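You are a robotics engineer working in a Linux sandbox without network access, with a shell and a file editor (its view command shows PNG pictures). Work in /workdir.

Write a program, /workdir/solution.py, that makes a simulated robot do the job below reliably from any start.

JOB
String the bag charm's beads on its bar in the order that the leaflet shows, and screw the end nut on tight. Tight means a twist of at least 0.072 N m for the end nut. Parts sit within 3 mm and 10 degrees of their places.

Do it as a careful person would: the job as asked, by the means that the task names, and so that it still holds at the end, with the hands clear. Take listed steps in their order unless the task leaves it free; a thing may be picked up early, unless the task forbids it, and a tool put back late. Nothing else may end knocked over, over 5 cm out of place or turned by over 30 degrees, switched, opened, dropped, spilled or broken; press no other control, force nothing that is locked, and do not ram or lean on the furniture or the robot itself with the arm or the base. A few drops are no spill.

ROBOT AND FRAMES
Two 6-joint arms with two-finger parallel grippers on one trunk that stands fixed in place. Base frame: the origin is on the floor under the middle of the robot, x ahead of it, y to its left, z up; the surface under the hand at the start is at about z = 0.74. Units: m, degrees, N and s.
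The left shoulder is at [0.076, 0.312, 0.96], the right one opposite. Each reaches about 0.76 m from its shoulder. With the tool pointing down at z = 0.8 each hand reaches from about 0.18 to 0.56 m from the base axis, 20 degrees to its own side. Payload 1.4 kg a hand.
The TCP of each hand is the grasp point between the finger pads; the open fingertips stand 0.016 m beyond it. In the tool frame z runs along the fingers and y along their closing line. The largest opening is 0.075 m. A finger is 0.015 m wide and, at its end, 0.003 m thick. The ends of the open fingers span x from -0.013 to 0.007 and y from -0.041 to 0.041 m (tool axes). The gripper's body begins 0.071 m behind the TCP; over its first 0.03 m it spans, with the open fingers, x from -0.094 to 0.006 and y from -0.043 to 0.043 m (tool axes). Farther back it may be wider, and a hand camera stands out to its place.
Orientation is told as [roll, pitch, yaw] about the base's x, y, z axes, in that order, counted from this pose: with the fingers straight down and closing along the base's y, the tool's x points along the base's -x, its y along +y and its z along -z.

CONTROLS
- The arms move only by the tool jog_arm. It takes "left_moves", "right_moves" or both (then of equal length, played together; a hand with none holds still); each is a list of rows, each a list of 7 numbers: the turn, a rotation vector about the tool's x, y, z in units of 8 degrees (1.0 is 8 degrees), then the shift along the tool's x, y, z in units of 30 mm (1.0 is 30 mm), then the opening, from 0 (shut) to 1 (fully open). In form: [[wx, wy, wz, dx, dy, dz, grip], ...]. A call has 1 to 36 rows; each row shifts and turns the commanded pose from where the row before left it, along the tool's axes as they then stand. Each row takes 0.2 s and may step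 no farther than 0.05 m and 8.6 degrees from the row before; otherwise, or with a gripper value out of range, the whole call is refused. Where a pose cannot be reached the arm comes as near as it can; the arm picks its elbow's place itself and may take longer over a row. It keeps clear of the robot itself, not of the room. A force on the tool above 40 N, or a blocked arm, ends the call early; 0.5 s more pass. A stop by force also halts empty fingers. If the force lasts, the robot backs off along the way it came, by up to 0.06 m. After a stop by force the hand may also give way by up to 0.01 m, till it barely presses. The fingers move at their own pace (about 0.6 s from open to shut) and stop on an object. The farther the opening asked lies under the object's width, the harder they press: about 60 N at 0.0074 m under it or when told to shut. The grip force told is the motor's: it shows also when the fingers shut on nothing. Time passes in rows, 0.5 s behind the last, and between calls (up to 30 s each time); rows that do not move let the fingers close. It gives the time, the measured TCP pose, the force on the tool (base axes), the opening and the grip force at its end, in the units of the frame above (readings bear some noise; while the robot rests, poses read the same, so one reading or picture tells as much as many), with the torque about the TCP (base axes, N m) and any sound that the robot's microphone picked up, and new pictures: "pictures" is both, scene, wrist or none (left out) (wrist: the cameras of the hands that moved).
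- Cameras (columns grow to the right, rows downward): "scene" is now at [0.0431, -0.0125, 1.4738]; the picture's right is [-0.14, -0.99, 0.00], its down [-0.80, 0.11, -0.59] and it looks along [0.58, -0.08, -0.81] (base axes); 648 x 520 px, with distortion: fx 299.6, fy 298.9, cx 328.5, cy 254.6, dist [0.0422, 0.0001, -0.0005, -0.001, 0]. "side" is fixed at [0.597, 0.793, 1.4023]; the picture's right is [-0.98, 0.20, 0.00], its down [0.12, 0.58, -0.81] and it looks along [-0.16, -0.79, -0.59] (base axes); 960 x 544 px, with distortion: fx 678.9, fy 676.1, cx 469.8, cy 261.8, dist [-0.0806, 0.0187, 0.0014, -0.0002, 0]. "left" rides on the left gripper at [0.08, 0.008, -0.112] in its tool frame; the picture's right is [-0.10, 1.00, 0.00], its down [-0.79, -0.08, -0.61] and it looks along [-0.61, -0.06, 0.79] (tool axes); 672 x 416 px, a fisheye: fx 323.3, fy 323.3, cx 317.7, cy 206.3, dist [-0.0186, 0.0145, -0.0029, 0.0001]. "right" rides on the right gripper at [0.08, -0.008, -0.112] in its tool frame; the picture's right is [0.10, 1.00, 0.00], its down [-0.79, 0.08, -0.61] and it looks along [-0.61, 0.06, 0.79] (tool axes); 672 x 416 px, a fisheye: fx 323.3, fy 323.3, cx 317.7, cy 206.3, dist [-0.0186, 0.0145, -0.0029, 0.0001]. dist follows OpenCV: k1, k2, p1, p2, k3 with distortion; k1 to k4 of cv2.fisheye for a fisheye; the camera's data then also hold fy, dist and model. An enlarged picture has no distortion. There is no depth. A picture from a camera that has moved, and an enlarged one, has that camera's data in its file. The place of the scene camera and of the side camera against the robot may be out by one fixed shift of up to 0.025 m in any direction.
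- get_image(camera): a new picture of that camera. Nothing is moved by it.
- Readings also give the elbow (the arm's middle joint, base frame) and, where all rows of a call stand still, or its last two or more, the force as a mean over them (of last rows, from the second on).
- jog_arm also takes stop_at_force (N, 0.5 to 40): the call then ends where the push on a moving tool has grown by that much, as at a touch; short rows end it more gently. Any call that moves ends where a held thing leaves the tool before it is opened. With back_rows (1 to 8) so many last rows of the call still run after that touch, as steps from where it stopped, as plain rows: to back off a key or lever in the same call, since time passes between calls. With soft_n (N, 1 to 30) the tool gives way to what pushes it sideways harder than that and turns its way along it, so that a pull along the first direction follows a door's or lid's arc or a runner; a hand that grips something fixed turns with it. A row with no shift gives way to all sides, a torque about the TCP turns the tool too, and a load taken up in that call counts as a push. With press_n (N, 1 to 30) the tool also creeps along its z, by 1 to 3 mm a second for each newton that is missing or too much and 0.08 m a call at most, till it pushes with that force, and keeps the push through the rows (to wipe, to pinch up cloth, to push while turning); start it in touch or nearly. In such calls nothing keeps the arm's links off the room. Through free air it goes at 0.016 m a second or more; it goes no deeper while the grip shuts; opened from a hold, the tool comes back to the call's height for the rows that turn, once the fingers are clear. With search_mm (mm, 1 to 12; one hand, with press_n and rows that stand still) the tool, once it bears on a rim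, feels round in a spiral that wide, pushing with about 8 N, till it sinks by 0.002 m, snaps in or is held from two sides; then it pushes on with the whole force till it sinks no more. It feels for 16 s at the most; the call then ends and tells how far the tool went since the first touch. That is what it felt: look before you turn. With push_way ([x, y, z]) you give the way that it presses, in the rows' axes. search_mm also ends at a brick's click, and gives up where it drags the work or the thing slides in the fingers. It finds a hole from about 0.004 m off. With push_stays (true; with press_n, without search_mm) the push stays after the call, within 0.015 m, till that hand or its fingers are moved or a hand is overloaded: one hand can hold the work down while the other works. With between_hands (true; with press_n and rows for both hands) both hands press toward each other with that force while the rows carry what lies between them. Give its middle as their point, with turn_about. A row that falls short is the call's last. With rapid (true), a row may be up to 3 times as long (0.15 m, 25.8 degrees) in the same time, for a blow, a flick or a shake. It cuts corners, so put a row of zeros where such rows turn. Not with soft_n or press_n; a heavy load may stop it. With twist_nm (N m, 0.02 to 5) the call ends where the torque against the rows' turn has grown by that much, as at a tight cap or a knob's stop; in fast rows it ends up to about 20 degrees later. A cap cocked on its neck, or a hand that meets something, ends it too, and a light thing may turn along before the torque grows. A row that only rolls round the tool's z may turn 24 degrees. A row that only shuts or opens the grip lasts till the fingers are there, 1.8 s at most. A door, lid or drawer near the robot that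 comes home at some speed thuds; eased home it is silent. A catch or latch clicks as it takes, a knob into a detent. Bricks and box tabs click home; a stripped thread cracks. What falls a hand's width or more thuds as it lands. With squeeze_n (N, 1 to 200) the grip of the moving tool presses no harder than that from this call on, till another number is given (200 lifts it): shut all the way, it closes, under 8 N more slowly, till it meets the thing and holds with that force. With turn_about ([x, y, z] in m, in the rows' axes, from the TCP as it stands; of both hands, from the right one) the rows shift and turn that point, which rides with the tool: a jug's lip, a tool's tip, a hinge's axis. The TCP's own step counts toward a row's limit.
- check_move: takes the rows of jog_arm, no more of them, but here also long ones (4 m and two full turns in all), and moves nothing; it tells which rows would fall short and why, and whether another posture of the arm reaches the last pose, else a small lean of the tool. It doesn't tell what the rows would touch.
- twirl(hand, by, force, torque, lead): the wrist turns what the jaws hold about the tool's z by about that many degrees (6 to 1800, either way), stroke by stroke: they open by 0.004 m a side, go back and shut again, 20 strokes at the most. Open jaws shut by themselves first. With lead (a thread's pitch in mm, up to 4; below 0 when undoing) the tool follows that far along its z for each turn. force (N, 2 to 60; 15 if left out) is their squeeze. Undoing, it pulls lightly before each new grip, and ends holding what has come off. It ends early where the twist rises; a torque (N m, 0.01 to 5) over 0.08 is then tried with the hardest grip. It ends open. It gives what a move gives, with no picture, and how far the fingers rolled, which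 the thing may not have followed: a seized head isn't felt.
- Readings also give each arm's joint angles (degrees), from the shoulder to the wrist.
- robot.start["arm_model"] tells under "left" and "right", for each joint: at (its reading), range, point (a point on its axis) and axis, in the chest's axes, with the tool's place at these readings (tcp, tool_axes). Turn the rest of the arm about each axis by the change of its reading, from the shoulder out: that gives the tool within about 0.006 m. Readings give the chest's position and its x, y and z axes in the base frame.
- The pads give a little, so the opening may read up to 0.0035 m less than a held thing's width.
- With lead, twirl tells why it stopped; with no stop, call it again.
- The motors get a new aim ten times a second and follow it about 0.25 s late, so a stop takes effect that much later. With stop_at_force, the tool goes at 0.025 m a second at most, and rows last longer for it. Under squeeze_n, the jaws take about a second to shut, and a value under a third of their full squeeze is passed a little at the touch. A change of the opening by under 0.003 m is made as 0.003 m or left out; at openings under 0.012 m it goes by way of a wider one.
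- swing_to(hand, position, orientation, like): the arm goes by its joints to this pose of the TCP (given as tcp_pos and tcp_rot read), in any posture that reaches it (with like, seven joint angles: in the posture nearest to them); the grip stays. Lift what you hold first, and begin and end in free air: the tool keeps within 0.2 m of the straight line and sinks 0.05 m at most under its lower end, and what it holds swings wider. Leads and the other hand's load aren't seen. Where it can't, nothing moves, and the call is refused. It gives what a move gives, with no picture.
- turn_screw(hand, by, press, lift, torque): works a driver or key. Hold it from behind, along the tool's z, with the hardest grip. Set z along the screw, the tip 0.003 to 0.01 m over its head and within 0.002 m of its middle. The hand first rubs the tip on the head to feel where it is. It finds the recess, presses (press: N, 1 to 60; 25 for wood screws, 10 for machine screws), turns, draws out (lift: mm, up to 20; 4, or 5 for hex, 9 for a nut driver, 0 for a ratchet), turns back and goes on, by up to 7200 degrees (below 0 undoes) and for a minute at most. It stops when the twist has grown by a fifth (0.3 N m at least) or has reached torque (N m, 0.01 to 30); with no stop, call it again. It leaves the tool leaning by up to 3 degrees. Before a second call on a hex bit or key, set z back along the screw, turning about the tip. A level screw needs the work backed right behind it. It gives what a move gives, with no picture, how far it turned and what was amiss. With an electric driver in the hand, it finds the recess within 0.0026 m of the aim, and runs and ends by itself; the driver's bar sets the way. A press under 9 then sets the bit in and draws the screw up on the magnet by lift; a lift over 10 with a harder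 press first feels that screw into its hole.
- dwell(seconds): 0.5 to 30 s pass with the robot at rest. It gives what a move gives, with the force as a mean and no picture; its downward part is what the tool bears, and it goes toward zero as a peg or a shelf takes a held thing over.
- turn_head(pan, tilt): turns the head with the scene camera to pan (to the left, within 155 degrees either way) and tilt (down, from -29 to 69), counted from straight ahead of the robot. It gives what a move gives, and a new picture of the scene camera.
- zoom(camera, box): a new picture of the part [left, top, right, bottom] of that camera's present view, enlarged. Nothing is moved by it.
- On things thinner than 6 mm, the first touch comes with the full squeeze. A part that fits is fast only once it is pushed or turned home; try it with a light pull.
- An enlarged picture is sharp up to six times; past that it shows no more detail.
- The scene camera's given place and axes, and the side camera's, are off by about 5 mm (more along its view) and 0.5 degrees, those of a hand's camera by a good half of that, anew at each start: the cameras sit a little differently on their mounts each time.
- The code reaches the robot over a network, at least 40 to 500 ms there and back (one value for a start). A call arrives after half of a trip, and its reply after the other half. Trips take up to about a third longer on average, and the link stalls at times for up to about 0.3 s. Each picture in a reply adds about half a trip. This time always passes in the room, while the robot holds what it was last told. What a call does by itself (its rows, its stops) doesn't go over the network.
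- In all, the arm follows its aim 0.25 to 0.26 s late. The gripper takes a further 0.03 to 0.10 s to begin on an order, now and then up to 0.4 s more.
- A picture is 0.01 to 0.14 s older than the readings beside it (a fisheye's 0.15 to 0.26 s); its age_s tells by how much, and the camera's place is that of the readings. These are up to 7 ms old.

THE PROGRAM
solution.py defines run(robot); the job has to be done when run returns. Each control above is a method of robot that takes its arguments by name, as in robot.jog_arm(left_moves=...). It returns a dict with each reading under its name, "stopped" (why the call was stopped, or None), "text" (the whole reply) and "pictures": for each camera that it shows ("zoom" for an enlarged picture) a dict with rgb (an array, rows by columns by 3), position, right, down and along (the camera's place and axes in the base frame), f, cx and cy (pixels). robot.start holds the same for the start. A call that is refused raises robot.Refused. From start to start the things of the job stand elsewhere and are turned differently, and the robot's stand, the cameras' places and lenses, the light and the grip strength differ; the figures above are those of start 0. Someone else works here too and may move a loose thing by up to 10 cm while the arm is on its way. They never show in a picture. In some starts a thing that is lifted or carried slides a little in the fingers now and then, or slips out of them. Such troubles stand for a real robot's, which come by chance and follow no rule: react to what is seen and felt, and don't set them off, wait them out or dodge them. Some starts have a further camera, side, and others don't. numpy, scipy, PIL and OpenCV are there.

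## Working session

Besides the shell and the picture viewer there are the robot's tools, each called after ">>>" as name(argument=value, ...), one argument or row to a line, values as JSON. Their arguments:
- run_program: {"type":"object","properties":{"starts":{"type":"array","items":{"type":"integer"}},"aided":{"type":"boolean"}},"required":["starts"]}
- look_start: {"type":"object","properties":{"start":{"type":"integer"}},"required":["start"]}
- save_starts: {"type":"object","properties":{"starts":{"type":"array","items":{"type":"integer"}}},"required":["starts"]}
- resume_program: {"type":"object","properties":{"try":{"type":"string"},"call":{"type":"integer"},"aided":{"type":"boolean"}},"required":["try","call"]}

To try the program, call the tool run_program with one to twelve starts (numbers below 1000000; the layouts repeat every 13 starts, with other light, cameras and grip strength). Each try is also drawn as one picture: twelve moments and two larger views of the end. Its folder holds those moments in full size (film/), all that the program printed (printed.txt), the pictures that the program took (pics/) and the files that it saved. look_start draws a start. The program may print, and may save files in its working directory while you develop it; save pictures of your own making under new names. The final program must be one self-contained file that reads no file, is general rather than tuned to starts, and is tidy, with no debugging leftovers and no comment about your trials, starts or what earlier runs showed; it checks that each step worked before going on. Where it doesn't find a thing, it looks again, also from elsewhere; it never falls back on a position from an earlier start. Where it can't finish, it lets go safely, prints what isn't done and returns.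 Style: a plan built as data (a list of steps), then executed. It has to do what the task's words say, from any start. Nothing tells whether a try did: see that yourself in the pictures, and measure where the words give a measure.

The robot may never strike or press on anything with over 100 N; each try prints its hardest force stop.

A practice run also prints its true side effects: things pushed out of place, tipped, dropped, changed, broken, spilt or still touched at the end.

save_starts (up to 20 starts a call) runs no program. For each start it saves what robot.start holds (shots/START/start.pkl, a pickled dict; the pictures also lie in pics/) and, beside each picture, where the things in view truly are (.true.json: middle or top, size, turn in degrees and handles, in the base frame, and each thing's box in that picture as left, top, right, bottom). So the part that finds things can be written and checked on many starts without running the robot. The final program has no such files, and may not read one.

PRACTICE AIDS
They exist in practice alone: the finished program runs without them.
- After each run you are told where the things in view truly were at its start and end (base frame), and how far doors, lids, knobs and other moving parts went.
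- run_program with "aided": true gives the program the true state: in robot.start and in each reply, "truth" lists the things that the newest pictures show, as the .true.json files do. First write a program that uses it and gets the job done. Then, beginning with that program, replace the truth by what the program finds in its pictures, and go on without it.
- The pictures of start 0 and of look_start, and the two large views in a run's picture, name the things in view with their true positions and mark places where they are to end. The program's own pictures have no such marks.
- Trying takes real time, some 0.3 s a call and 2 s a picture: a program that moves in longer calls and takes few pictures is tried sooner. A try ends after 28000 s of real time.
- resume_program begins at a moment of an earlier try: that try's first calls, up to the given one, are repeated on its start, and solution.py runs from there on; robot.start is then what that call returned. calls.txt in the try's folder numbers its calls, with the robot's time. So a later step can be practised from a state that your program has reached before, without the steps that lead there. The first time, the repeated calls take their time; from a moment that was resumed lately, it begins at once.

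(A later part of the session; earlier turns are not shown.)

View /tmp/m1.png

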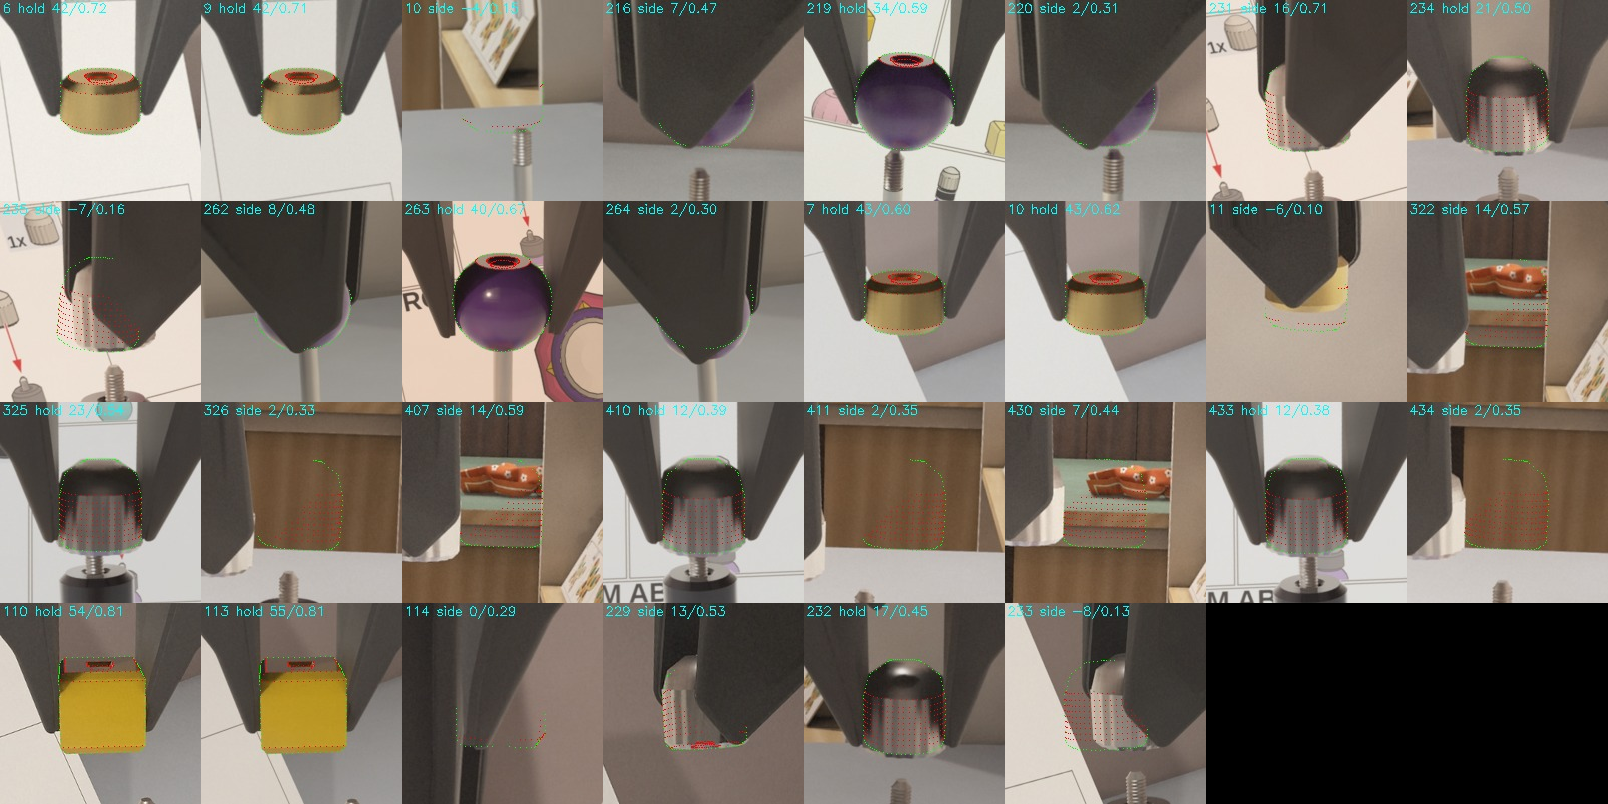

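```bash
cd /workdir && ls && wc -l src/*.py && cat src/a_head.py src/b_geometry.py src/c_shapes.py
```

```text
bad.py
build.py
dev
ims.py
mont.py
nutlog.py
pics
rep.py
runs
shots
solution.py
src
start0
zm.py
   17 src/a_head.py
  133 src/b_geometry.py
  192 src/c_shapes.py
  203 src/d_vision.py
  175 src/e_survey.py
  119 src/f_arm.py
  145 src/g_site.py
  189 src/h_plan.py
  140 src/i_handling.py
  243 src/j_bar.py
  247 src/k_job.py
 1803 total
"""Strings the bag charm's beads on their bar in the leaflet's order and screws the end nut tight."""
from contextlib import suppress
from copy import copy
from dataclasses import dataclass, replace
from functools import partial

import cv2
import numpy as np
from scipy.ndimage import maximum_filter
from scipy.optimize import linear_sum_assignment
from scipy.spatial import ConvexHull
from scipy.spatial.transform import Rotation

MM = 0.001
UP = np.array([0.0, 0.0, 1.0])
DOWN = np.diag([-1.0, 1.0, -1.0])
TABLE = 0.74


# ---------------------------------------------------------------------------------------------- geometry

def unit(v):
    v = np.asarray(v, float)
    return v / np.maximum(np.linalg.norm(v, axis=-1, keepdims=True), 1e-12)


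def norm(v):
    return np.linalg.norm(v, axis=-1)


def wrap(degrees, period=360.0):
    return (degrees + period / 2) % period - period / 2


def angle_between(a, b):
    return np.degrees(np.arccos(np.clip((unit(a) * unit(b)).sum(-1), -1, 1)))


def azimuth(v):
    return np.degrees(np.arctan2(v[..., 1], v[..., 0]))


def turned(rotation_vector):
    return Rotation.from_rotvec(rotation_vector).as_matrix()


def turn_of(R):
    return Rotation.from_matrix(R).as_rotvec()


def euler(order, *degrees):
    angles = np.stack(np.broadcast_arrays(*degrees), -1)
    flat = Rotation.from_euler(order, angles.reshape(-1, len(order)), degrees=True).as_matrix()
    return flat.reshape(*angles.shape[:-1], 3, 3)


def lean(yaw, tilt):
    """Tool axes with level jaws and the fingers leaning by tilt from straight down toward the bearing yaw."""
    return euler('ZY', yaw, -np.asarray(tilt)) @ DOWN


def grid(*ranges):
    return [g.ravel() for g in np.meshgrid(*ranges, indexing='ij')]


@dataclass
class Pose:
    p: np.ndarray
    R: np.ndarray

    def __matmul__(self, other):
        return Pose(self.p + self.R @ other.p, self.R @ other.R)

    def inverse(self):
        return Pose(-self.p @ self.R, self.R.T)

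    def place(self, points):
        return self.p + np.asarray(points) @ self.R.T

    def local(self, points):
        return (np.asarray(points) - self.p) @ self.R

    def shifted(self, shift):
        return Pose(self.p + shift, self.R)

    def swung(self, centre, rotation_vector):
        turn = turned(rotation_vector)
        return Pose(centre + turn @ (self.p - centre), turn @ self.R)

    @property
    def axis(self):
        return self.R[:, 2]


class Chain:
    """Closed-form kinematics: a turntable, three parallel joints and two wrist joints whose axes meet."""
    JOINTS = [0, 1, 3, 4, 5, 6]
    LEAST_BEND = 14.0

    def __init__(self, start, side):
        model = start['arm_model'][side]
        origin, axes = np.array(start['chest position']), np.array(start['chest axes'])
        self.at = np.array(model['at'])[self.JOINTS]
        self.low, self.high = np.array(model['range'], float)[self.JOINTS].T
        self.points = np.array(model['point'])[self.JOINTS] @ axes + origin
        self.axes = unit(np.array(model['axis'])[self.JOINTS] @ axes)
        self.tool = Pose(np.array(model['tcp']) @ axes + origin,
                         turned(turn_of((np.array(model['tool_axes']) @ axes).T)))
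        self.base = self.points[0]
        wrist = self.points[5] + self.axes[5] * (self.axes[5] @ (self.points[4] - self.points[5]))
        self.wrist = self.tool.local(wrist)
        self.shoulder = self.points[1] - self.base
        self.links = norm(np.diff([*self.points[1:4], wrist], axis=0))
        self.zero = self._angles(self.tool.p, self.tool.R)
        nudged = [self.forward(self.at + step) for step in np.eye(6)]
        self.sense = np.sign(np.diag(wrap(np.array([self._angles(n.p, n.R) for n in nudged]) - self.zero)))
        self.low[2] = self.at[2] - self.zero[2] + self.LEAST_BEND

    def frames(self, q):
        frames = [Pose(np.zeros(3), np.eye(3))]
        for turn, point in zip(turned(self.axes * np.radians(q - self.at)[:, None]), self.points):
            frames.append(frames[-1] @ Pose(point - turn @ point, turn))
        return frames

    def forward(self, q):
        return self.frames(q)[-1] @ self.tool

    def _angles(self, p, R):
        w = p + R @ self.wrist - self.base
        turn = np.arctan2(w[..., 1], w[..., 0])
        out = np.stack([np.cos(turn), np.sin(turn), 0 * turn], -1)
        side = np.cross(UP, out)
        z = R[..., 2]
        pitch = np.arctan2(z[..., 2], (z * out).sum(-1))
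        swing = np.arcsin(np.clip((z * side).sum(-1), -1, 1))
        roll = np.arctan2(-(R[..., 0] * side).sum(-1), (R[..., 1] * side).sum(-1))
        upper, fore, hand = self.links
        r = np.hypot(w[..., 0], w[..., 1]) - np.hypot(*self.shoulder[:2]) - hand * np.cos(pitch)
        h = w[..., 2] - self.shoulder[2] - hand * np.sin(pitch)
        bend = np.arccos(np.clip((r * r + h * h - upper ** 2 - fore ** 2) / (2 * upper * fore), -1, 1))
        lift = np.arctan2(h, r) + np.arctan2(fore * np.sin(bend), upper + fore * np.cos(bend))
        return np.degrees(np.stack([turn, lift, bend, pitch - lift + bend, swing, roll], -1))

    def inverse(self, p, R):
        return self.at + self.sense * wrap(self._angles(p, R) - self.zero)

    def margin(self, p, R):
        """Degrees left to the nearest joint limit; below zero where the pose is out of reach."""
        q = self.inverse(p, R)
        return np.minimum(q - self.low, self.high - q).min(-1)


# ------------------------------------------------------------------------------------------------ shapes

class Shape:
    """A body lofted through flat outlines along z, as points on its edges with the two faces that meet at each.

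    creases and ribs say how plainly the outlines and the edges between them show (below zero: never);
    rims are further outlines on an end face, each with its crease.
    """

    def __init__(self, outlines, creases, ribs=0.0, rims=(), spacing=1.1 * MM):
        count = outlines.shape[1]
        along, up = np.roll(outlines, -1, 1) - outlines, np.diff(outlines, axis=0)
        walls = unit(np.cross(along[:-1], up))
        faces = np.concatenate([np.tile(-UP, (1, count, 1)), walls, np.tile(UP, (1, count, 1))])
        edges = [(outlines[i], along[i], faces[i], faces[i + 1], crease) for i, crease in enumerate(creases)]
        edges += [(outlines[i], up[i], np.roll(walls[i], 1, 0), walls[i], rib)
                  for i, rib in enumerate(np.broadcast_to(ribs, len(walls)))]
        for rim, crease in rims:
            face = np.tile(UP * np.sign(rim[0, 2] - outlines[..., 2].mean()), (count, 1))
            edges.append((rim, np.roll(rim, -1, 0) - rim, face, face, crease))
        columns = []
        for begin, step, first, second, crease in edges:
            pieces = int(np.ceil(norm(step).max() / spacing))
            columns += [(begin + step * (k + 0.5) / pieces, step / pieces, first, second, np.full(count, crease))
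                        for k in range(pieces)]
        self.points, self.steps, self.first, self.second, self.crease = map(np.concatenate, zip(*columns))
        self.smooth = (self.first * self.second).sum(1) > 0.96
        self.corners = outlines.reshape(-1, 3)
        self.bottom, self.top = outlines[0, 0, 2], outlines[-1, 0, 2]
        self.radius, self.extent = norm(self.corners[:, :2]).max(), norm(self.corners).max()

    def joined(self, other, shift=0.0):
        both = copy(self)
        for name in 'points', 'corners', 'steps', 'first', 'second', 'crease', 'smooth':
            more = getattr(other, name) + shift if name in ('points', 'corners') else getattr(other, name)
            setattr(both, name, np.concatenate([getattr(self, name), more]))
        both.extent = max(self.extent, other.extent)
        return both

    def bare(self):
        """The same shape showing nothing but its outline."""
        plain = copy(self)
        plain.crease = np.minimum(self.crease, 0)
        return plain

    def past(self, eye, bodies, margin=1.0 * MM):
        """What shows of the shape from eye past convex bodies, all given in the shape's own frame."""
        rest = copy(self)
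        for corners in bodies:
            planes = ConvexHull(corners).equations
            inside = self.points @ planes[:, :3].T + planes[:, 3] - margin
            rate = (eye - self.points) @ planes[:, :3].T
            crossing = -inside / np.where(np.abs(rate) < 1e-12, 1e-12, rate)
            enters, leaves = np.where(rate < 0, crossing, 0).max(1), np.where(rate >= 0, crossing, 1).min(1)
            rest.crease = np.where(enters < leaves, -1, rest.crease)
        return rest

    def trace(self, pose):
        """The edges seen from the origin: points, picture normals, lengths in mm, weights, outline flags."""
        sight = unit(pose.local(np.zeros(3)) - self.points)
        first, second = (self.first * sight).sum(1), (self.second * sight).sum(1)
        outline = (first > 0) != (second > 0)
        weight = np.where(outline, 1.0, self.crease * np.clip(np.minimum(first, second) * 6, 0, 1))
        seen = np.flatnonzero((weight > 0) & (self.crease >= 0))
        across = np.cross(self.steps[seen], sight[seen])
        outward = self.first[seen] + self.second[seen]
        facing = np.where(outline[seen] & self.smooth[seen], 0.0, np.sign((across * outward).sum(1) + 1e-12))
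        normal = np.where(facing[:, None] == 0, outward, across * facing[:, None])
        points, normal = pose.place(self.points[seen]), normal @ pose.R.T
        return points, unit(normal[:, :2]), norm(across) / MM, weight[seen], outline[seen]

    def depth(self, R):
        """How far the body reaches below its middle when it is turned by R."""
        return -(self.corners @ np.swapaxes(R, -1, -2))[..., 2].min(-1)


class Lathe(Shape):
    """A turned body, from rings and rims given as (radius, height, crease) in mm from the bottom up.

    rests lists the tilts of its axis at which it can lie on a flat top.
    """

    def __init__(self, rings, rims=(), sides=0, ribs=0.0, mirrored=False, rests=(0,)):
        rings, rims = np.array(rings, float), np.array(rims, float).reshape(-1, 3)
        if mirrored:
            rings = np.vstack([(rings * [1, -1, 1])[rings[:, 1] > 0][::-1], rings])
            rims = np.vstack([rims * [1, -1, 1], rims])
        angles = np.linspace(0, 2 * np.pi, sides or 48, endpoint=False)

        def circle(radius, height, _):
            return np.stack([radius * np.cos(angles), radius * np.sin(angles), height + 0 * angles], -1) * MM

        super().__init__(np.array([circle(*ring) for ring in rings]), rings[:, 2], ribs,
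                         [(circle(*rim), rim[2]) for rim in rims])
        self.sides, self.mirrored, self.rests = sides, mirrored, rests
        self.width = 2 * self.radius * np.cos(angles[1] / 2)

    def attitudes(self, tilts, step=12):
        """The ways that it can be turned with its axis at these tilts, leaving out those that look alike."""
        spins = np.arange(0, 360 / self.sides - 1, step) if self.sides else [0]
        found = []
        for tilt in tilts:
            span = 180 if tilt == 90 and self.mirrored else 360
            count = max(1, round(span * np.sin(np.radians(tilt)) / step))
            flat = [180 / self.sides] if self.sides and tilt in self.rests[1:] else spins
            found.append(euler('ZYZ', *grid(np.arange(count) * span / count, [tilt], flat)))
        return np.concatenate(found)


def rectangle(x0, x1, y0, y1, z):
    return np.array([[x1, y0, z], [x1, y1, z], [x0, y1, z], [x0, y0, z]]) * MM


def loft(rectangles, creases, **more):
    return Shape(np.array([rectangle(*r) for r in rectangles]), creases, **more)


SPACER = Lathe([(8.0, 3.5, 0.7), (6.5, 5.0, 0.7)], [(3.2, 5.0, 0.7), (2.55, 4.3, 0.7)], mirrored=True, rests=(0, 90))
ROUND = Lathe([(9.95, 0, 0), (9.55, 2.8, 0), (8.55, 5.2, 0), (6.9, 7.15, 0), (5.35, 8.45, 0.8)],
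              [(3.2, 8.45, 0.7), (2.5, 7.8, 0.7)], mirrored=True, rests=(0, 51, 78))
MELON = Lathe([(13.5, 0, 0), (13.0, 3.4, 0), (11.9, 6.4, 0), (9.8, 8.8, 0), (8.45, 10.55, 0.8)],
              [(3.2, 10.55, 0.7), (2.45, 9.95, 0.7)], sides=10, ribs=0.15, mirrored=True, rests=(0, 55, 79))
HEXAGON = Lathe([(10.5, 5.55, 0.6), (8.45, 7.55, 0.6)], [(3.2, 7.55, 0.7), (2.4, 6.95, 0.7)],
                sides=6, ribs=0.6, mirrored=True, rests=(0, 90))
CUBE = Lathe([(11.5, 6.45, 0.5), (10.0, 8.0, 0.5)], [(3.55, 8.0, 0.7), (2.85, 7.4, 0.7)],
             sides=4, ribs=0.7, mirrored=True, rests=(0, 90))
NUT = Lathe([(7.05, -8.55, 0.5), (7.9, -7.85, 0), (8.2, -7.05, 0), (8.2, 1.65, 0), (7.9, 2.45, 0.9), (6.95, 5.85, 0),
             (3.55, 8.35, 0), (0.1, 8.6, 0)], [(2.9, -8.55, 0.6), (2.2, -7.9, 0.8)], ribs=[0, 0, 0.1, 0, 0, 0, 0],
            rests=(0, 88))
BLOCK = loft([(-40, 40, -50, 50, -32), (-40, 40, -50, 50, 0)], [0, 0.7], ribs=0.3, spacing=3 * MM)
BOARD = loft([(-60, 60, -80, 80, -12), (-60, 60, -80, 80, 0)], [0, 0.7], spacing=4 * MM,
             rims=[(rectangle(-54, 54, -74, 74, 0), 0.7)])
LEAFLET = loft([(-148.5, 148.5, -210, 210, -3), (-148.5, 148.5, -210, 210, 0)], [0, 0], spacing=8 * MM)
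PINS = np.array([[-28, -50, 0], [-28, 0, 0], [-28, 50, 0], [28, -25, 0], [28, 25, 0]]) * MM


def bar_end(free, bead=None, shown=22):
    """The top of the bar as it shows over the last bead, whose top lies free under the tip."""
    thread = [(2.0, -8.3, 2.5), *[(1.95, -6.9 + 1.4 * k, 1.3) for k in range(4)], (1.9, -1.9, 0), (0.9, 0, 1.0)]
    end = Lathe([(2.0, -min(free / MM, shown), -1)] + [ring for ring in thread if ring[1] > 1 - free / MM])
    if bead and not bead.sides and free < shown * MM:
        end = end.joined(bead, -(free + bead.top) * UP)
        end.crease = np.where(end.points[:, 2] > -shown * MM, end.crease, -1)
    end.extent = shown * MM
    return end


def finger(opening, side, length=26):
    """The end of one finger, in a frame with the tool's axes that lies between the tips."""
    inner = opening / 2 / MM
    return loft([(-4.8 - 0.76 * length, 7, *sorted([side * inner, side * (inner + 2.85 + 0.172 * length)]), -length),
                 (-4.8, 7, *sorted([side * inner, side * (inner + 2.85)]), -0.3)], [-1, 0], spacing=0.6 * MM)


def typical(colours):
    """The hue, saturation and brightness of the median colour."""
    return cv2.cvtColor(np.float32([[np.median(colours, 0)]]), cv2.COLOR_RGB2HSV)[0, 0]


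@dataclass(frozen=True)
class Kind:
    """A part's shape and looks: ranges of hue, saturation and brightness against the table, and its least gloss."""
    name: str
    shape: Lathe
    hue: tuple = (-180, 180)
    saturation: tuple = (0.35, 1.0)
    brightness: tuple = (0.2, 3.0)
    gloss: float = 0.0

    def misfit(self, colours):
        """Zero for colours within the ranges, one where they have become unlikely."""
        hue, saturation, brightness = typical(colours)
        brightness = max(brightness, 0.02)
        gloss = np.ptp(np.quantile(colours.max(1), [0.1, 0.97])) / brightness
        return max(0.0, (abs(wrap(hue - np.mean(self.hue))) - np.ptp(self.hue) / 2) / 14,
                   max(self.saturation[0] - saturation, saturation - self.saturation[1]) / 0.17,
                   (max(self.brightness[0] / brightness, brightness / self.brightness[1]) - 1) / 0.5,
                   (self.gloss - gloss) / 0.2)


END_NUT = Kind('end nut', NUT, saturation=(0, 0.28), brightness=(0.55, 1.2), gloss=0.3)
BEADS = [Kind('black spacer bead', SPACER, saturation=(0, 0.4), brightness=(0.01, 0.42)),
         Kind('gold spacer bead', SPACER, (32, 45), (0.42, 0.72), (0.5, 1.6)),
         Kind('green hexagon bead', HEXAGON, (88, 118)),
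         Kind('pink melon bead', MELON, (-26, -10)),
         Kind('purple round bead', ROUND, (255, 290)),
         Kind('red round bead', ROUND, (-5, 10), (0.5, 1.0)),
         Kind('teal round bead', ROUND, (158, 188)),
         Kind('white hexagon bead', HEXAGON, saturation=(0, 0.18), brightness=(0.95, 3.0)),
         Kind('yellow cube bead', CUBE, (40, 58), (0.55, 1.0), (0.6, 3.0))]
```

```bash
cd /workdir && cat src/d_vision.py
```

```text
# ------------------------------------------------------------------------------------------------ vision

class View:
    """A picture with its camera, whose frame has x to the right, y down and z along the view."""

    def __init__(self, picture, camera=None):
        self.rgb = picture.get('rgb')
        axes = np.array([picture['right'], picture['down'], picture['along']]).T
        self.camera = camera or Pose(np.array(picture['position'], float), turned(turn_of(axes)))
        self.K = np.array([[picture['f'], 0, picture['cx']], [0, picture.get('fy', picture['f']), picture['cy']],
                           [0, 0, 1.0]])
        self.lens = cv2.fisheye if picture.get('model') == 'fisheye' else cv2
        self.dist = np.array(picture.get('dist', np.zeros(5)), float)

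    def pixel(self, points):
        local = self.camera.local(points)
        flat = self.lens.projectPoints(local.reshape(-1, 1, 3), np.zeros(3), np.zeros(3), self.K, self.dist)[0]
        return flat.reshape(*local.shape[:-1], 2)

    def ray(self, pixels):
        pixels = np.asarray(pixels, float)
        flat = self.lens.undistortPoints(pixels.reshape(-1, 1, 2), self.K, self.dist).reshape(pixels.shape)
        return unit(np.concatenate([flat, np.ones_like(flat[..., :1])], -1)) @ self.camera.R.T

    def at_height(self, pixels, z):
        return ray_to_height(self.camera.p, self.ray(pixels), z)

    def drop(self, point, z):
        """Where the line of sight through a point is at height z."""
        return ray_to_height(self.camera.p, point - self.camera.p, z)

    def level_with(self, point, other):
        """Where the line of sight through a point is as far from the camera as another point."""
        return self.camera.p + unit(point - self.camera.p) * norm(other - self.camera.p)

    def shows(self, points, border=2):
        pixels = self.pixel(points)
        within = ((pixels > border) & (pixels < np.array(self.rgb.shape[1::-1]) - border)).all(-1)
        return within & (self.camera.local(points)[..., 2] > 0)

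    def colours(self, points):
        """The colours at those of the points that are in the picture."""
        seen = points[self.shows(points)]
        return sample(self.rgb, self.pixel(seen)[None])[0] + 1.0 if len(seen) else np.full((1, 3), 128.0)

    def colours_about(self, centre, radius):
        across = np.column_stack(grid(*[np.linspace(-radius, radius, 13)] * 2))
        return self.colours(centre + across[norm(across) <= radius] @ self.camera.R.T[:2])


def ray_to_height(origin, ray, z):
    return origin + ray * (z - origin[2]) / ray[..., 2:]


def sample(image, pixels):
    pixels = np.asarray(pixels, np.float32)
    return cv2.remap(image, pixels[..., 0], pixels[..., 1], cv2.INTER_LINEAR)


@dataclass
class Fit:
    pose: Pose
    score: float
    outline: float


class Patch:
    """A square cut from an enlarged picture, seen head-on and upright at a set scale, with its edges.

    What lies behind the hidden bodies, each given by its corners, is left out.
    """
    BINS = 12
    CHANNELS = np.array([[0.33, 0.34, 0.33], [0.8, -0.8, 0.0], [0.3, 0.3, -0.6]], np.float32)

    def __init__(self, view, centre, half, per_mm, blur=1.0, hidden=()):
        sight = centre - view.camera.p
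        right = unit(np.cross(sight, UP))
        self.camera = Pose(view.camera.p, np.array([right, np.cross(unit(sight), right), unit(sight)]).T)
        self.distance, self.per_mm = norm(sight), per_mm
        self.f, self.middle = per_mm / MM * self.distance, round(half / MM * per_mm)
        size = (2 * self.middle + 1,) * 2
        K = np.array([[self.f, 0, self.middle], [0, self.f, self.middle], [0, 0, 1]])
        H = view.K @ view.camera.R.T @ self.camera.R @ np.linalg.inv(K)
        shrink = view.K[0, 0] / self.f / (unit(sight) @ view.camera.axis)
        source = cv2.GaussianBlur(view.rgb, (0, 0), 0.4 * shrink) if shrink > 1.3 else view.rgb
        flags = cv2.INTER_LINEAR | cv2.WARP_INVERSE_MAP
        self.rgb = cv2.warpPerspective(source.astype(np.float32), H, size, flags=flags, borderMode=cv2.BORDER_REPLICATE)
        inside = cv2.warpPerspective(np.ones(source.shape[:2], np.float32), H, size, flags=flags)
        self.shown = cv2.erode((inside > 0.99).astype(np.float32), np.ones((5, 5)))
        self._find_edges(blur * max(1.0, 0.8 / shrink))
        for corners in hidden:
            outline = cv2.convexHull(self.pixel(self.camera.local(corners)).round().astype(np.int32))
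            cv2.fillConvexPoly(self.shown, outline, 0)
            cv2.polylines(self.shown, [outline], True, 0, round(2 * per_mm))

    def _find_edges(self, blur):
        smooth = cv2.GaussianBlur(np.log(self.rgb + 14) @ self.CHANNELS.T, (0, 0), blur)
        gain = np.hypot(blur, 0.8) * np.sqrt(2 * np.pi) / 8
        gx, gy = (cv2.Sobel(smooth, -1, *d) * gain for d in ((1, 0), (0, 1)))
        self.tensor = np.stack([(gx * gx).sum(2), (gx * gy).sum(2), (gy * gy).sum(2)], -1).astype(np.float32)
        power = self.tensor[..., 0] + self.tensor[..., 2]
        self.faint = max(0.035 ** 2, 4 * np.quantile(power[self.shown > 0], 0.3)) if self.shown.any() else 1.0

    def pixel(self, local):
        return local[..., :2] / local[..., 2:] * self.f + self.middle

    def ray(self, pixel):
        return unit(np.append((np.asarray(pixel, float) - self.middle) / self.f, 1))

    def edge_maps(self, slack):
        """Per direction, how well an edge within slack of each pixel runs that way."""
        xx, xy, yy = np.moveaxis(self.tensor, -1, 0)
        power, angle = np.hypot(xx - yy, 2 * xy), 0.5 * np.arctan2(2 * xy, xx - yy)
        pixels = np.stack(np.meshgrid(*[np.arange(len(power))] * 2), -1)
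        step = np.stack([np.cos(angle), np.sin(angle)], -1)
        ridge = (power >= sample(power, pixels + step)) & (power >= sample(power, pixels - step))
        strength = ridge * power / (power + 2 * self.faint) * self.shown
        reach = slack / MM * self.per_mm
        disc = cv2.getStructuringElement(cv2.MORPH_ELLIPSE, (2 * max(1, round(reach)) + 1,) * 2)
        maps = []
        for way in np.arange(self.BINS) * np.pi / self.BINS:
            aligned = (strength * np.exp(5 * (np.cos(2 * (angle - way)) - 1))).astype(np.float32)
            maps.append(cv2.GaussianBlur(cv2.dilate(aligned, disc), (0, 0), max(0.7, 0.7 * reach)))
        maps = np.array(maps)
        return (maps - 0.7 * maps.mean(0) - 0.12) * self.shown

    def template(self, shape, pose, count):
        """Evenly drawn edge points of a shape: pixel offsets from its middle, direction bins, weight of each."""
        points, normals, lengths, weights, _ = shape.trace(pose)
        total = np.cumsum(lengths * weights)
        drawn = np.searchsorted(total, (np.arange(count) + 0.5) / count * total[-1])
        offsets = (self.pixel(points[drawn]) - self.pixel(pose.p)).round().astype(int)
        bins = (np.arctan2(normals[drawn, 1], normals[drawn, 0]) / np.pi * self.BINS).round().astype(int) % self.BINS
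        return offsets, bins, total[-1] / count

    def sweep(self, maps, shape, poses, reach, stride, count=72):
        """Scores of each pose, given in this camera's frame, shifted over a square of pixels."""
        steps = int(reach / MM * self.per_mm / stride)
        pad = steps * stride + self.middle // 2
        padded = np.pad(maps, ((0, 0), (pad, pad), (pad, pad)))
        span = 2 * steps * stride + 1
        windows = np.lib.stride_tricks.sliding_window_view(padded, (span, span), (1, 2))[..., ::stride, ::stride]
        scores = []
        for pose in poses:
            offsets, bins, weight = self.template(shape, pose, count)
            x, y = np.clip(offsets + self.pixel(pose.p).round().astype(int) + pad - steps * stride,
                           0, windows.shape[1] - 1).T
            scores.append(windows[bins, y, x].sum(0) * weight)
        return np.array(scores), (np.arange(2 * steps + 1) - steps) * stride

    def profiles(self, points, normals, reach):
        """Edge strength along each point's normal, with the offsets in pixels."""
        offsets = np.arange(-np.ceil(reach), np.ceil(reach) + 0.1, 0.5)
        pixels = self.pixel(points)
        xx, xy, yy = np.moveaxis(sample(self.tensor, pixels[:, None] + normals[:, None] * offsets[:, None]), -1, 0)
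        nx, ny = normals[:, :1], normals[:, 1:]
        across = xx * nx * nx + 2 * xy * nx * ny + yy * ny * ny
        strength = across / (across + self.faint) * (across / (xx + yy + 1e-9)) ** 6
        peak = np.zeros(across.shape, bool)
        peak[:, 1:-1] = (across[:, 1:-1] > across[:, :-2]) & (across[:, 1:-1] >= across[:, 2:])
        shown = sample(self.shown, pixels[:, None])[:, 0]
        return strength * peak, offsets, shown

    def refine(self, shape, pose, slack=0.7 * MM, depth=0.02, tilt=20.0):
        """Pulls a pose onto the edges near it; depth and tilt say how far it may stray along the view and turn."""
        first = pose = self.camera.inverse() @ pose
        stiffness = 1 / np.array([0.02, 0.02, depth, *np.radians([tilt] * 3)]) ** 2
        finest = max(0.13 * self.per_mm, 0.8)
        for sigma in np.maximum(slack / MM * self.per_mm * 0.78 ** np.arange(10), finest):
            points, normals, lengths, weights, outline = shape.trace(pose)
            strength, offsets, shown = self.profiles(points, normals, 2.5 * sigma + 1)
            pull = strength * np.exp(-0.5 * (offsets / sigma) ** 2)
            keen = pull ** 2
            target = (keen * offsets).sum(1) / (keen.sum(1) + 1e-9)
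            trust = lengths * weights * shown * pull.max(1) / sigma ** 2
            push = np.column_stack([normals, -(normals * points[:, :2]).sum(1) / points[:, 2]]) * self.f / points[:, 2:]
            J = np.hstack([push, np.cross(points - pose.p, push)])
            strayed = np.concatenate([pose.p - first.p, turn_of(pose.R @ first.R.T)])
            step = np.linalg.solve(J.T * trust @ J + np.diag(stiffness), J.T @ (trust * target) - stiffness * strayed)
            pose = Pose(pose.p + step[:3], turned(step[3:]) @ pose.R)
        points, normals, lengths, weights, outline = shape.trace(pose)
        strength, offsets, shown = self.profiles(points, normals, 4 * finest + 1)
        match = (strength * np.exp(-0.5 * (offsets / (1.5 * finest)) ** 2)).max(1)
        lengths = lengths * shown
        return Fit(self.camera @ pose, float((lengths * weights * (match - 0.25)).sum()),
                   float((lengths * match)[outline].sum() / (lengths[outline].sum() + 3)))


def find(view, shape, centre, turns, reach, scales=(1.0,), per_mm=7.0, tries=4, hidden=(), **freedom):
    """The best fit of a shape within reach of centre; it may be turned in any of the given ways."""
    wide = Patch(view, centre, reach + 1.15 * shape.extent + 20 * MM / per_mm, 0.43 * per_mm, 0.9, hidden)
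    poses = [Pose(UP * wide.distance * scale, wide.camera.R.T @ R) for R in turns for scale in scales]
    scores, offsets = wide.sweep(wide.edge_maps(3.1 * MM / per_mm), shape, poses, reach, 2)
    fits, close = [], None
    peaks = np.argwhere(scores == maximum_filter(scores, (1, 3, 3)))
    for k, row, column in peaks[np.argsort(-scores[tuple(peaks.T)])[:tries]]:
        pose = wide.camera @ Pose(wide.ray(wide.middle + offsets[[column, row]]) * poses[k].p[2], poses[k].R)
        if close is None or norm(close.pixel(close.camera.local(pose.p)) - close.middle) > 12:
            close = Patch(view, pose.p, 1.15 * shape.extent + 30 * MM / per_mm, per_mm, 1.0, hidden)
        fits.append(close.refine(shape, pose, 4.9 * MM / per_mm, **freedom))
    return max(fits, key=lambda fit: fit.score)
```

```bash
cd /workdir && cat src/j_bar.py
```

```text
# ------------------------------------------------------------------------------------------- at the bar

def find_tip(view, bar, guess, reach, hidden=(), ranging=True):
    """The pose of the bar's tip; its distance is judged by its size if ranging, and else kept as guessed."""
    turns = euler('XY', *grid([-4, 0, 4], [-4, 0, 4])) if reach > 0.01 else [guess.R]
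    scales = (0.92, 1, 1.08) if reach > 0.01 and ranging else (1,)
    fit = find(view, bar, guess.p, turns, reach, scales, 11, 6, hidden, depth=(4 if ranging else 0.3) * MM, tilt=3)
    show('bar', view, bar, fit, (fit.pose.p - guess.p) / MM)  #DEV
    if fit.score < 7:
        raise Trouble("the hand's camera does not show the bar's tip")
    return fit.pose


def mouth(shape, part):
    return part.p + shape.bottom * upward(shape, part.axis)


class Threading:
    """One hand holds a part over the bar and the other watches from the side; each has its own idea of the tip."""
    HOVER, GAP = 0.028, 5 * MM

    def __init__(self, site, holder, place):
        self.site, self.holder, self.watcher, self.place = site, holder, site.other(holder), place
        self.shape, self.bar = holder.kind.shape, site.bar
        self.tips = {arm: Pose(site.furniture.tip, np.eye(3)) for arm in site.arms}
        self.offset = self.tilt = self.between = None

    def hover(self, yaw):
        """Brings the part upright over the tip with the hand at this bearing, and finds the tip from there."""
        holder, shape = self.holder, self.shape
        R = lean(yaw, self.place.tilt)
        self.site.travel(holder, Pose(self.tips[holder].p + (self.HOVER - shape.bottom) * UP - R @ holder.hold.p, R))
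        self.sight_tip()

    def sight_tip(self):
        holder, shape = self.holder, self.shape
        view = holder.look(self.tips[holder].p + 0.008 * UP, 0.05)
        part = check_hold(holder, view)
        self.tips[holder] = find_tip(view, self.bar, self.tips[holder], 0.026, [part.place(shape.corners)])
        self.offset = mouth(shape, part) - self.tips[holder].p

    def bring_watcher(self):
        watcher = self.watcher
        self.site.travel(watcher, self.place.watch)
        view = watcher.look(self.tips[watcher].p, 0.055)
        self.tips[watcher] = find_tip(view, self.bar, self.tips[watcher], 0.034, ranging=self.site.free < 0.012)
        self.between = self.tips[watcher].p - self.tips[self.holder].p

    def gauge(self, tip_shows=True):
        """Measures where the part's lower mouth stands from the tip, and how its axis tilts from the bar's."""
        holder, watcher, shape = self.holder, self.watcher, self.shape
        part = holder.pose @ holder.hold
        half = 0.026 + max(0.0, part.p[2] - self.tips[holder].p[2]) / 2
        own = holder.look((part.p + self.tips[holder].p) / 2, half)
        part = check_hold(holder, own)
        beside = part.shifted(self.between)
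        side = watcher.look((beside.p + self.tips[watcher].p) / 2, half)
        showing = shape.past(beside.local(side.camera.p), [holder.hold.local(corners) for corners in holder.fingers()])
        fit = find(side, showing, beside.p, [beside.R], (9 if self.tilt is None else 5) * MM, depth=2 * MM, tilt=2.5)
        show('side', side, showing, fit, (fit.pose.p - beside.p) / MM)  #DEV
        if fit.score < 3:
            raise Trouble(f'the {watcher.side} camera does not show the {holder.kind.name}')
        self.between = side.level_with(fit.pose.p, beside.p) - part.p
        if tip_shows:
            for arm, view, seen, reach in (holder, own, part, 7 * MM), (watcher, side, fit.pose, 3 * MM):
                with suppress(Trouble):
                    self.tips[arm] = find_tip(view, self.bar, self.tips[arm], reach, [seen.place(shape.corners)],
                                              ranging=arm is holder)
        planes, offsets, tilts = [], [], []
        for view, seen, tip in (own, part, self.tips[holder]), (side, fit.pose, self.tips[watcher]):
            plumb = turned(np.cross(tip.axis, UP))
            ray = plumb @ unit(mouth(shape, seen) - view.camera.p)
            across = unit(np.cross(ray, UP))
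            planes.append(np.outer(across, across) if view is own else np.eye(3) - np.outer(ray, ray))
            offsets.append(planes[-1] @ plumb @ (view.camera.p - tip.p))
            tilts.append(planes[-1] @ (plumb @ upward(shape, seen.axis) - UP))
        self.offset = np.linalg.solve(sum(planes), sum(offsets))
        self.tilt = np.cross(UP, np.linalg.solve(sum(planes) + 9 * np.outer(UP, UP), sum(tilts)))
        log('  gauge', self.offset / MM, np.degrees(self.tilt[:2]), truly(holder.kind))  #DEV

    def align(self):
        """Eases the part over the tip till its mouth is in line with the bar, a little above it."""
        holder = self.holder
        for turn in range(10):
            self.gauge()
            aside, tilt = norm(self.offset[:2]), np.degrees(norm(self.tilt))
            if tilt > 22:
                raise Askew(f'the {holder.kind.name} lies askew in the hand')
            in_line = aside < (0.55 + 0.07 * turn) * MM and self.offset[2] < 9 * MM and tilt < 4.5 + turn
            if in_line or aside < 1.7 * MM and self.offset[2] < -1.0 * MM:
                return
            goal = holder.pose.shifted((self.GAP * UP - self.offset) * (1.0 if aside > 1.2 * MM else 0.8))
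            if tilt > 4 and turn < 6:
                goal = goal.swung(mouth(self.shape, goal @ holder.hold), -0.8 * self.tilt)
            if holder.chain.margin(goal.p, goal.R) < 1:
                raise Askew(f'the hand cannot hold the {holder.kind.name} upright over the bar')
            holder.ease(goal)
        raise Trouble(f'the {holder.kind.name} would not settle over the bar')

    def lower(self, depth):
        """Lowers the part till the tip is depth inside it; tells whether it went."""
        for goal in sorted({min(depth, 4 * MM), depth}):
            self.holder.shift(-(self.offset[2] + goal) * UP, 1.2 * MM)
            self.gauge(tip_shows=False)
            if self.offset[2] > -0.35 * goal or norm(self.offset[:2]) > 5 * MM:
                return False
        return self.offset[2] < -0.6 * depth

    def put_on(self, depth):
        for _ in range(4):
            self.align()
            if self.lower(depth):
                return
            self.holder.shift((self.GAP + 6 * MM - self.offset[2]) * UP, 2 * MM)
        raise Trouble(f'the {self.holder.kind.name} does not go over the tip')


class Askew(Trouble):
    """The held part has to be set down and taken anew."""


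def string_bead(site, holder, place):
    threading = Threading(site, holder, place)
    threading.hover(place.yaw)
    threading.bring_watcher()
    threading.put_on(min(1.6 * holder.kind.shape.top, 11 * MM))
    let_go(holder)


class Screwing(Threading):
    """Turns the nut down the bar in strokes about the bar's axis, with the hand leaning as it holds it."""
    LEAD_IN, STROKES, SQUEEZE, OPENING = 8.0, 80, 45.0, 0.044
    TWIST, LEAST_TURNS = 0.1, 2.5

    def __init__(self, site, holder, place):
        super().__init__(site, holder, place)
        self.seat = Pose(*over_foot(NUT.bottom * UP, 0.0, place.tilt, rise=-0.5 * MM)).local(np.zeros(3))
        self.begin, self.angle, self.turns = None, 0.0, 0.0
        self.trims, self.twists = np.zeros((2, 3)), []

    def aim_at(self, angle):
        """The hand's aim at an angle of the stroke, counted clockwise, trimmed between the stroke's two ends."""
        trim = self.trims[0] + (self.trims[1] - self.trims[0]) * angle / self.place.sweep
        return self.begin.swung(self.begin.place(self.seat), -np.radians(angle) * UP).shifted(trim)

    def swing(self, angle, sink=0.0, **options):
        """Turns the hand about the nut to an angle of the stroke; tells whether the nut's twist stopped it."""
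        parts = [*np.linspace(0, 1, int(abs(angle - self.angle) / 7.5) + 2)[1:], 1, 1]
        stopped = self.holder.move(*[self.aim_at(self.angle + part * (angle - self.angle)).shifted(-part * sink * UP)
                                     for part in parts], **options)
        self.angle = np.degrees(turn_of(self.begin.R @ self.holder.aim.R.T)[2])
        return stopped

    def rehearse(self):
        """Makes a stroke in the air to learn how far the nut would stray from the bar in it."""
        self.begin, before, tip = self.holder.aim, self.offset, self.tips[self.holder]
        self.swing(self.place.sweep)
        self.sight_tip()
        log('  strays', (self.offset - before) / MM, truly(END_NUT))  #DEV
        self.trims[1], self.tips[self.holder] = before - self.offset, tip

    def miss(self):
        """How far the nut is from its place between the open fingers."""
        guess = self.holder.pose.place(self.seat)
        view = self.holder.look(guess, 0.032)
        fit = find(view, NUT, guess, [np.eye(3)], 12 * MM, (0.96, 1, 1.04), depth=4 * MM, tilt=3)
        show('nut', view, NUT, fit, (fit.pose.p - guess) / MM, truly(END_NUT))  #DEV
        if fit.score < 8:
            raise Lost('the end nut is not on the bar')
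        return fit.pose.p - guess

    def regrip(self):
        """Goes back with open fingers to where a stroke begins, till they stand well around the nut, and grips it."""
        for turn in range(5):
            self.swing(0)
            self.swing(self.LEAD_IN)
            miss = self.miss()
            fine = norm(miss) < (2.5 + 0.4 * turn) * MM
            self.trims[0] += miss * (0.5 if fine else 0.9)
            if fine:
                self.holder.grip(0, squeeze_n=self.SQUEEZE)
                if self.holder.width > 0.8 * NUT.width:
                    return
                self.holder.grip(self.OPENING)
        raise Trouble('the fingers would not settle around the end nut')

    def stroke(self, angle, sink=0.0, **options):
        """Turns the gripped nut and lets go of it; tells whether its twist ended the stroke."""
        first = self.angle
        try:
            stopped = self.swing(angle, sink, **options)
            self.twists.append(self.holder.torque[2])
            tell(END_NUT)  #DEV
        finally:
            self.holder.grip(self.OPENING)
        self.turns += (self.angle - first) / 360
        miss = self.miss()
        if angle == self.place.sweep and not stopped:
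            self.trims[1] += 0.6 * miss
        log(' stroke', self.turns, self.twists[-1], stopped, self.angle, self.trims.ravel() / MM)  #DEV
        return stopped

    def start(self):
        """Sets the nut on the tip and gives it its first turn with a light push.

        The thread catches as soon as the nut is down, and lifting the nut then would lift the bar out of the block.
        """
        holder = self.holder
        self.hover(self.place.yaw)
        self.rehearse()
        self.hover(self.place.yaw)
        self.bring_watcher()
        self.align()
        holder.kind = holder.hold = None
        holder.shift(-(self.offset[2] + 5 * MM) * UP, 1.2 * MM)
        self.begin, self.angle = holder.aim, 0.0
        self.site.park(self.watcher)
        self.stroke(self.place.sweep, 1.5 * MM)
        while self.turns < 0.8:
            self.regrip()
            self.stroke(self.place.sweep, 1.5 * MM)

    def come_back(self):
        """Brings the open fingers down around the nut again if they have left it."""
        holder = self.holder
        if norm(holder.aim.p - self.aim_at(self.angle).p) > 0.02:
            holder.opening, self.angle = self.OPENING, 0.0
            self.site.travel(holder, self.aim_at(0).shifted(0.04 * UP))
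            holder.shift(self.aim_at(0).p - holder.aim.p)

    def tighten(self):
        """Turns the nut till its twist stops a stroke, and then till a short stroke holds the full twist against it."""
        self.come_back()
        for _ in range(self.STROKES):
            self.regrip()
            if self.stroke(self.place.sweep, twist_nm=self.TWIST):
                self.regrip()
                self.stroke(self.LEAD_IN + 30)
                if self.twists[-1] - np.median(self.twists) > self.TWIST and self.turns > self.LEAST_TURNS:
                    return let_go(self.holder)
        raise Trouble('the end nut does not get tight')
```

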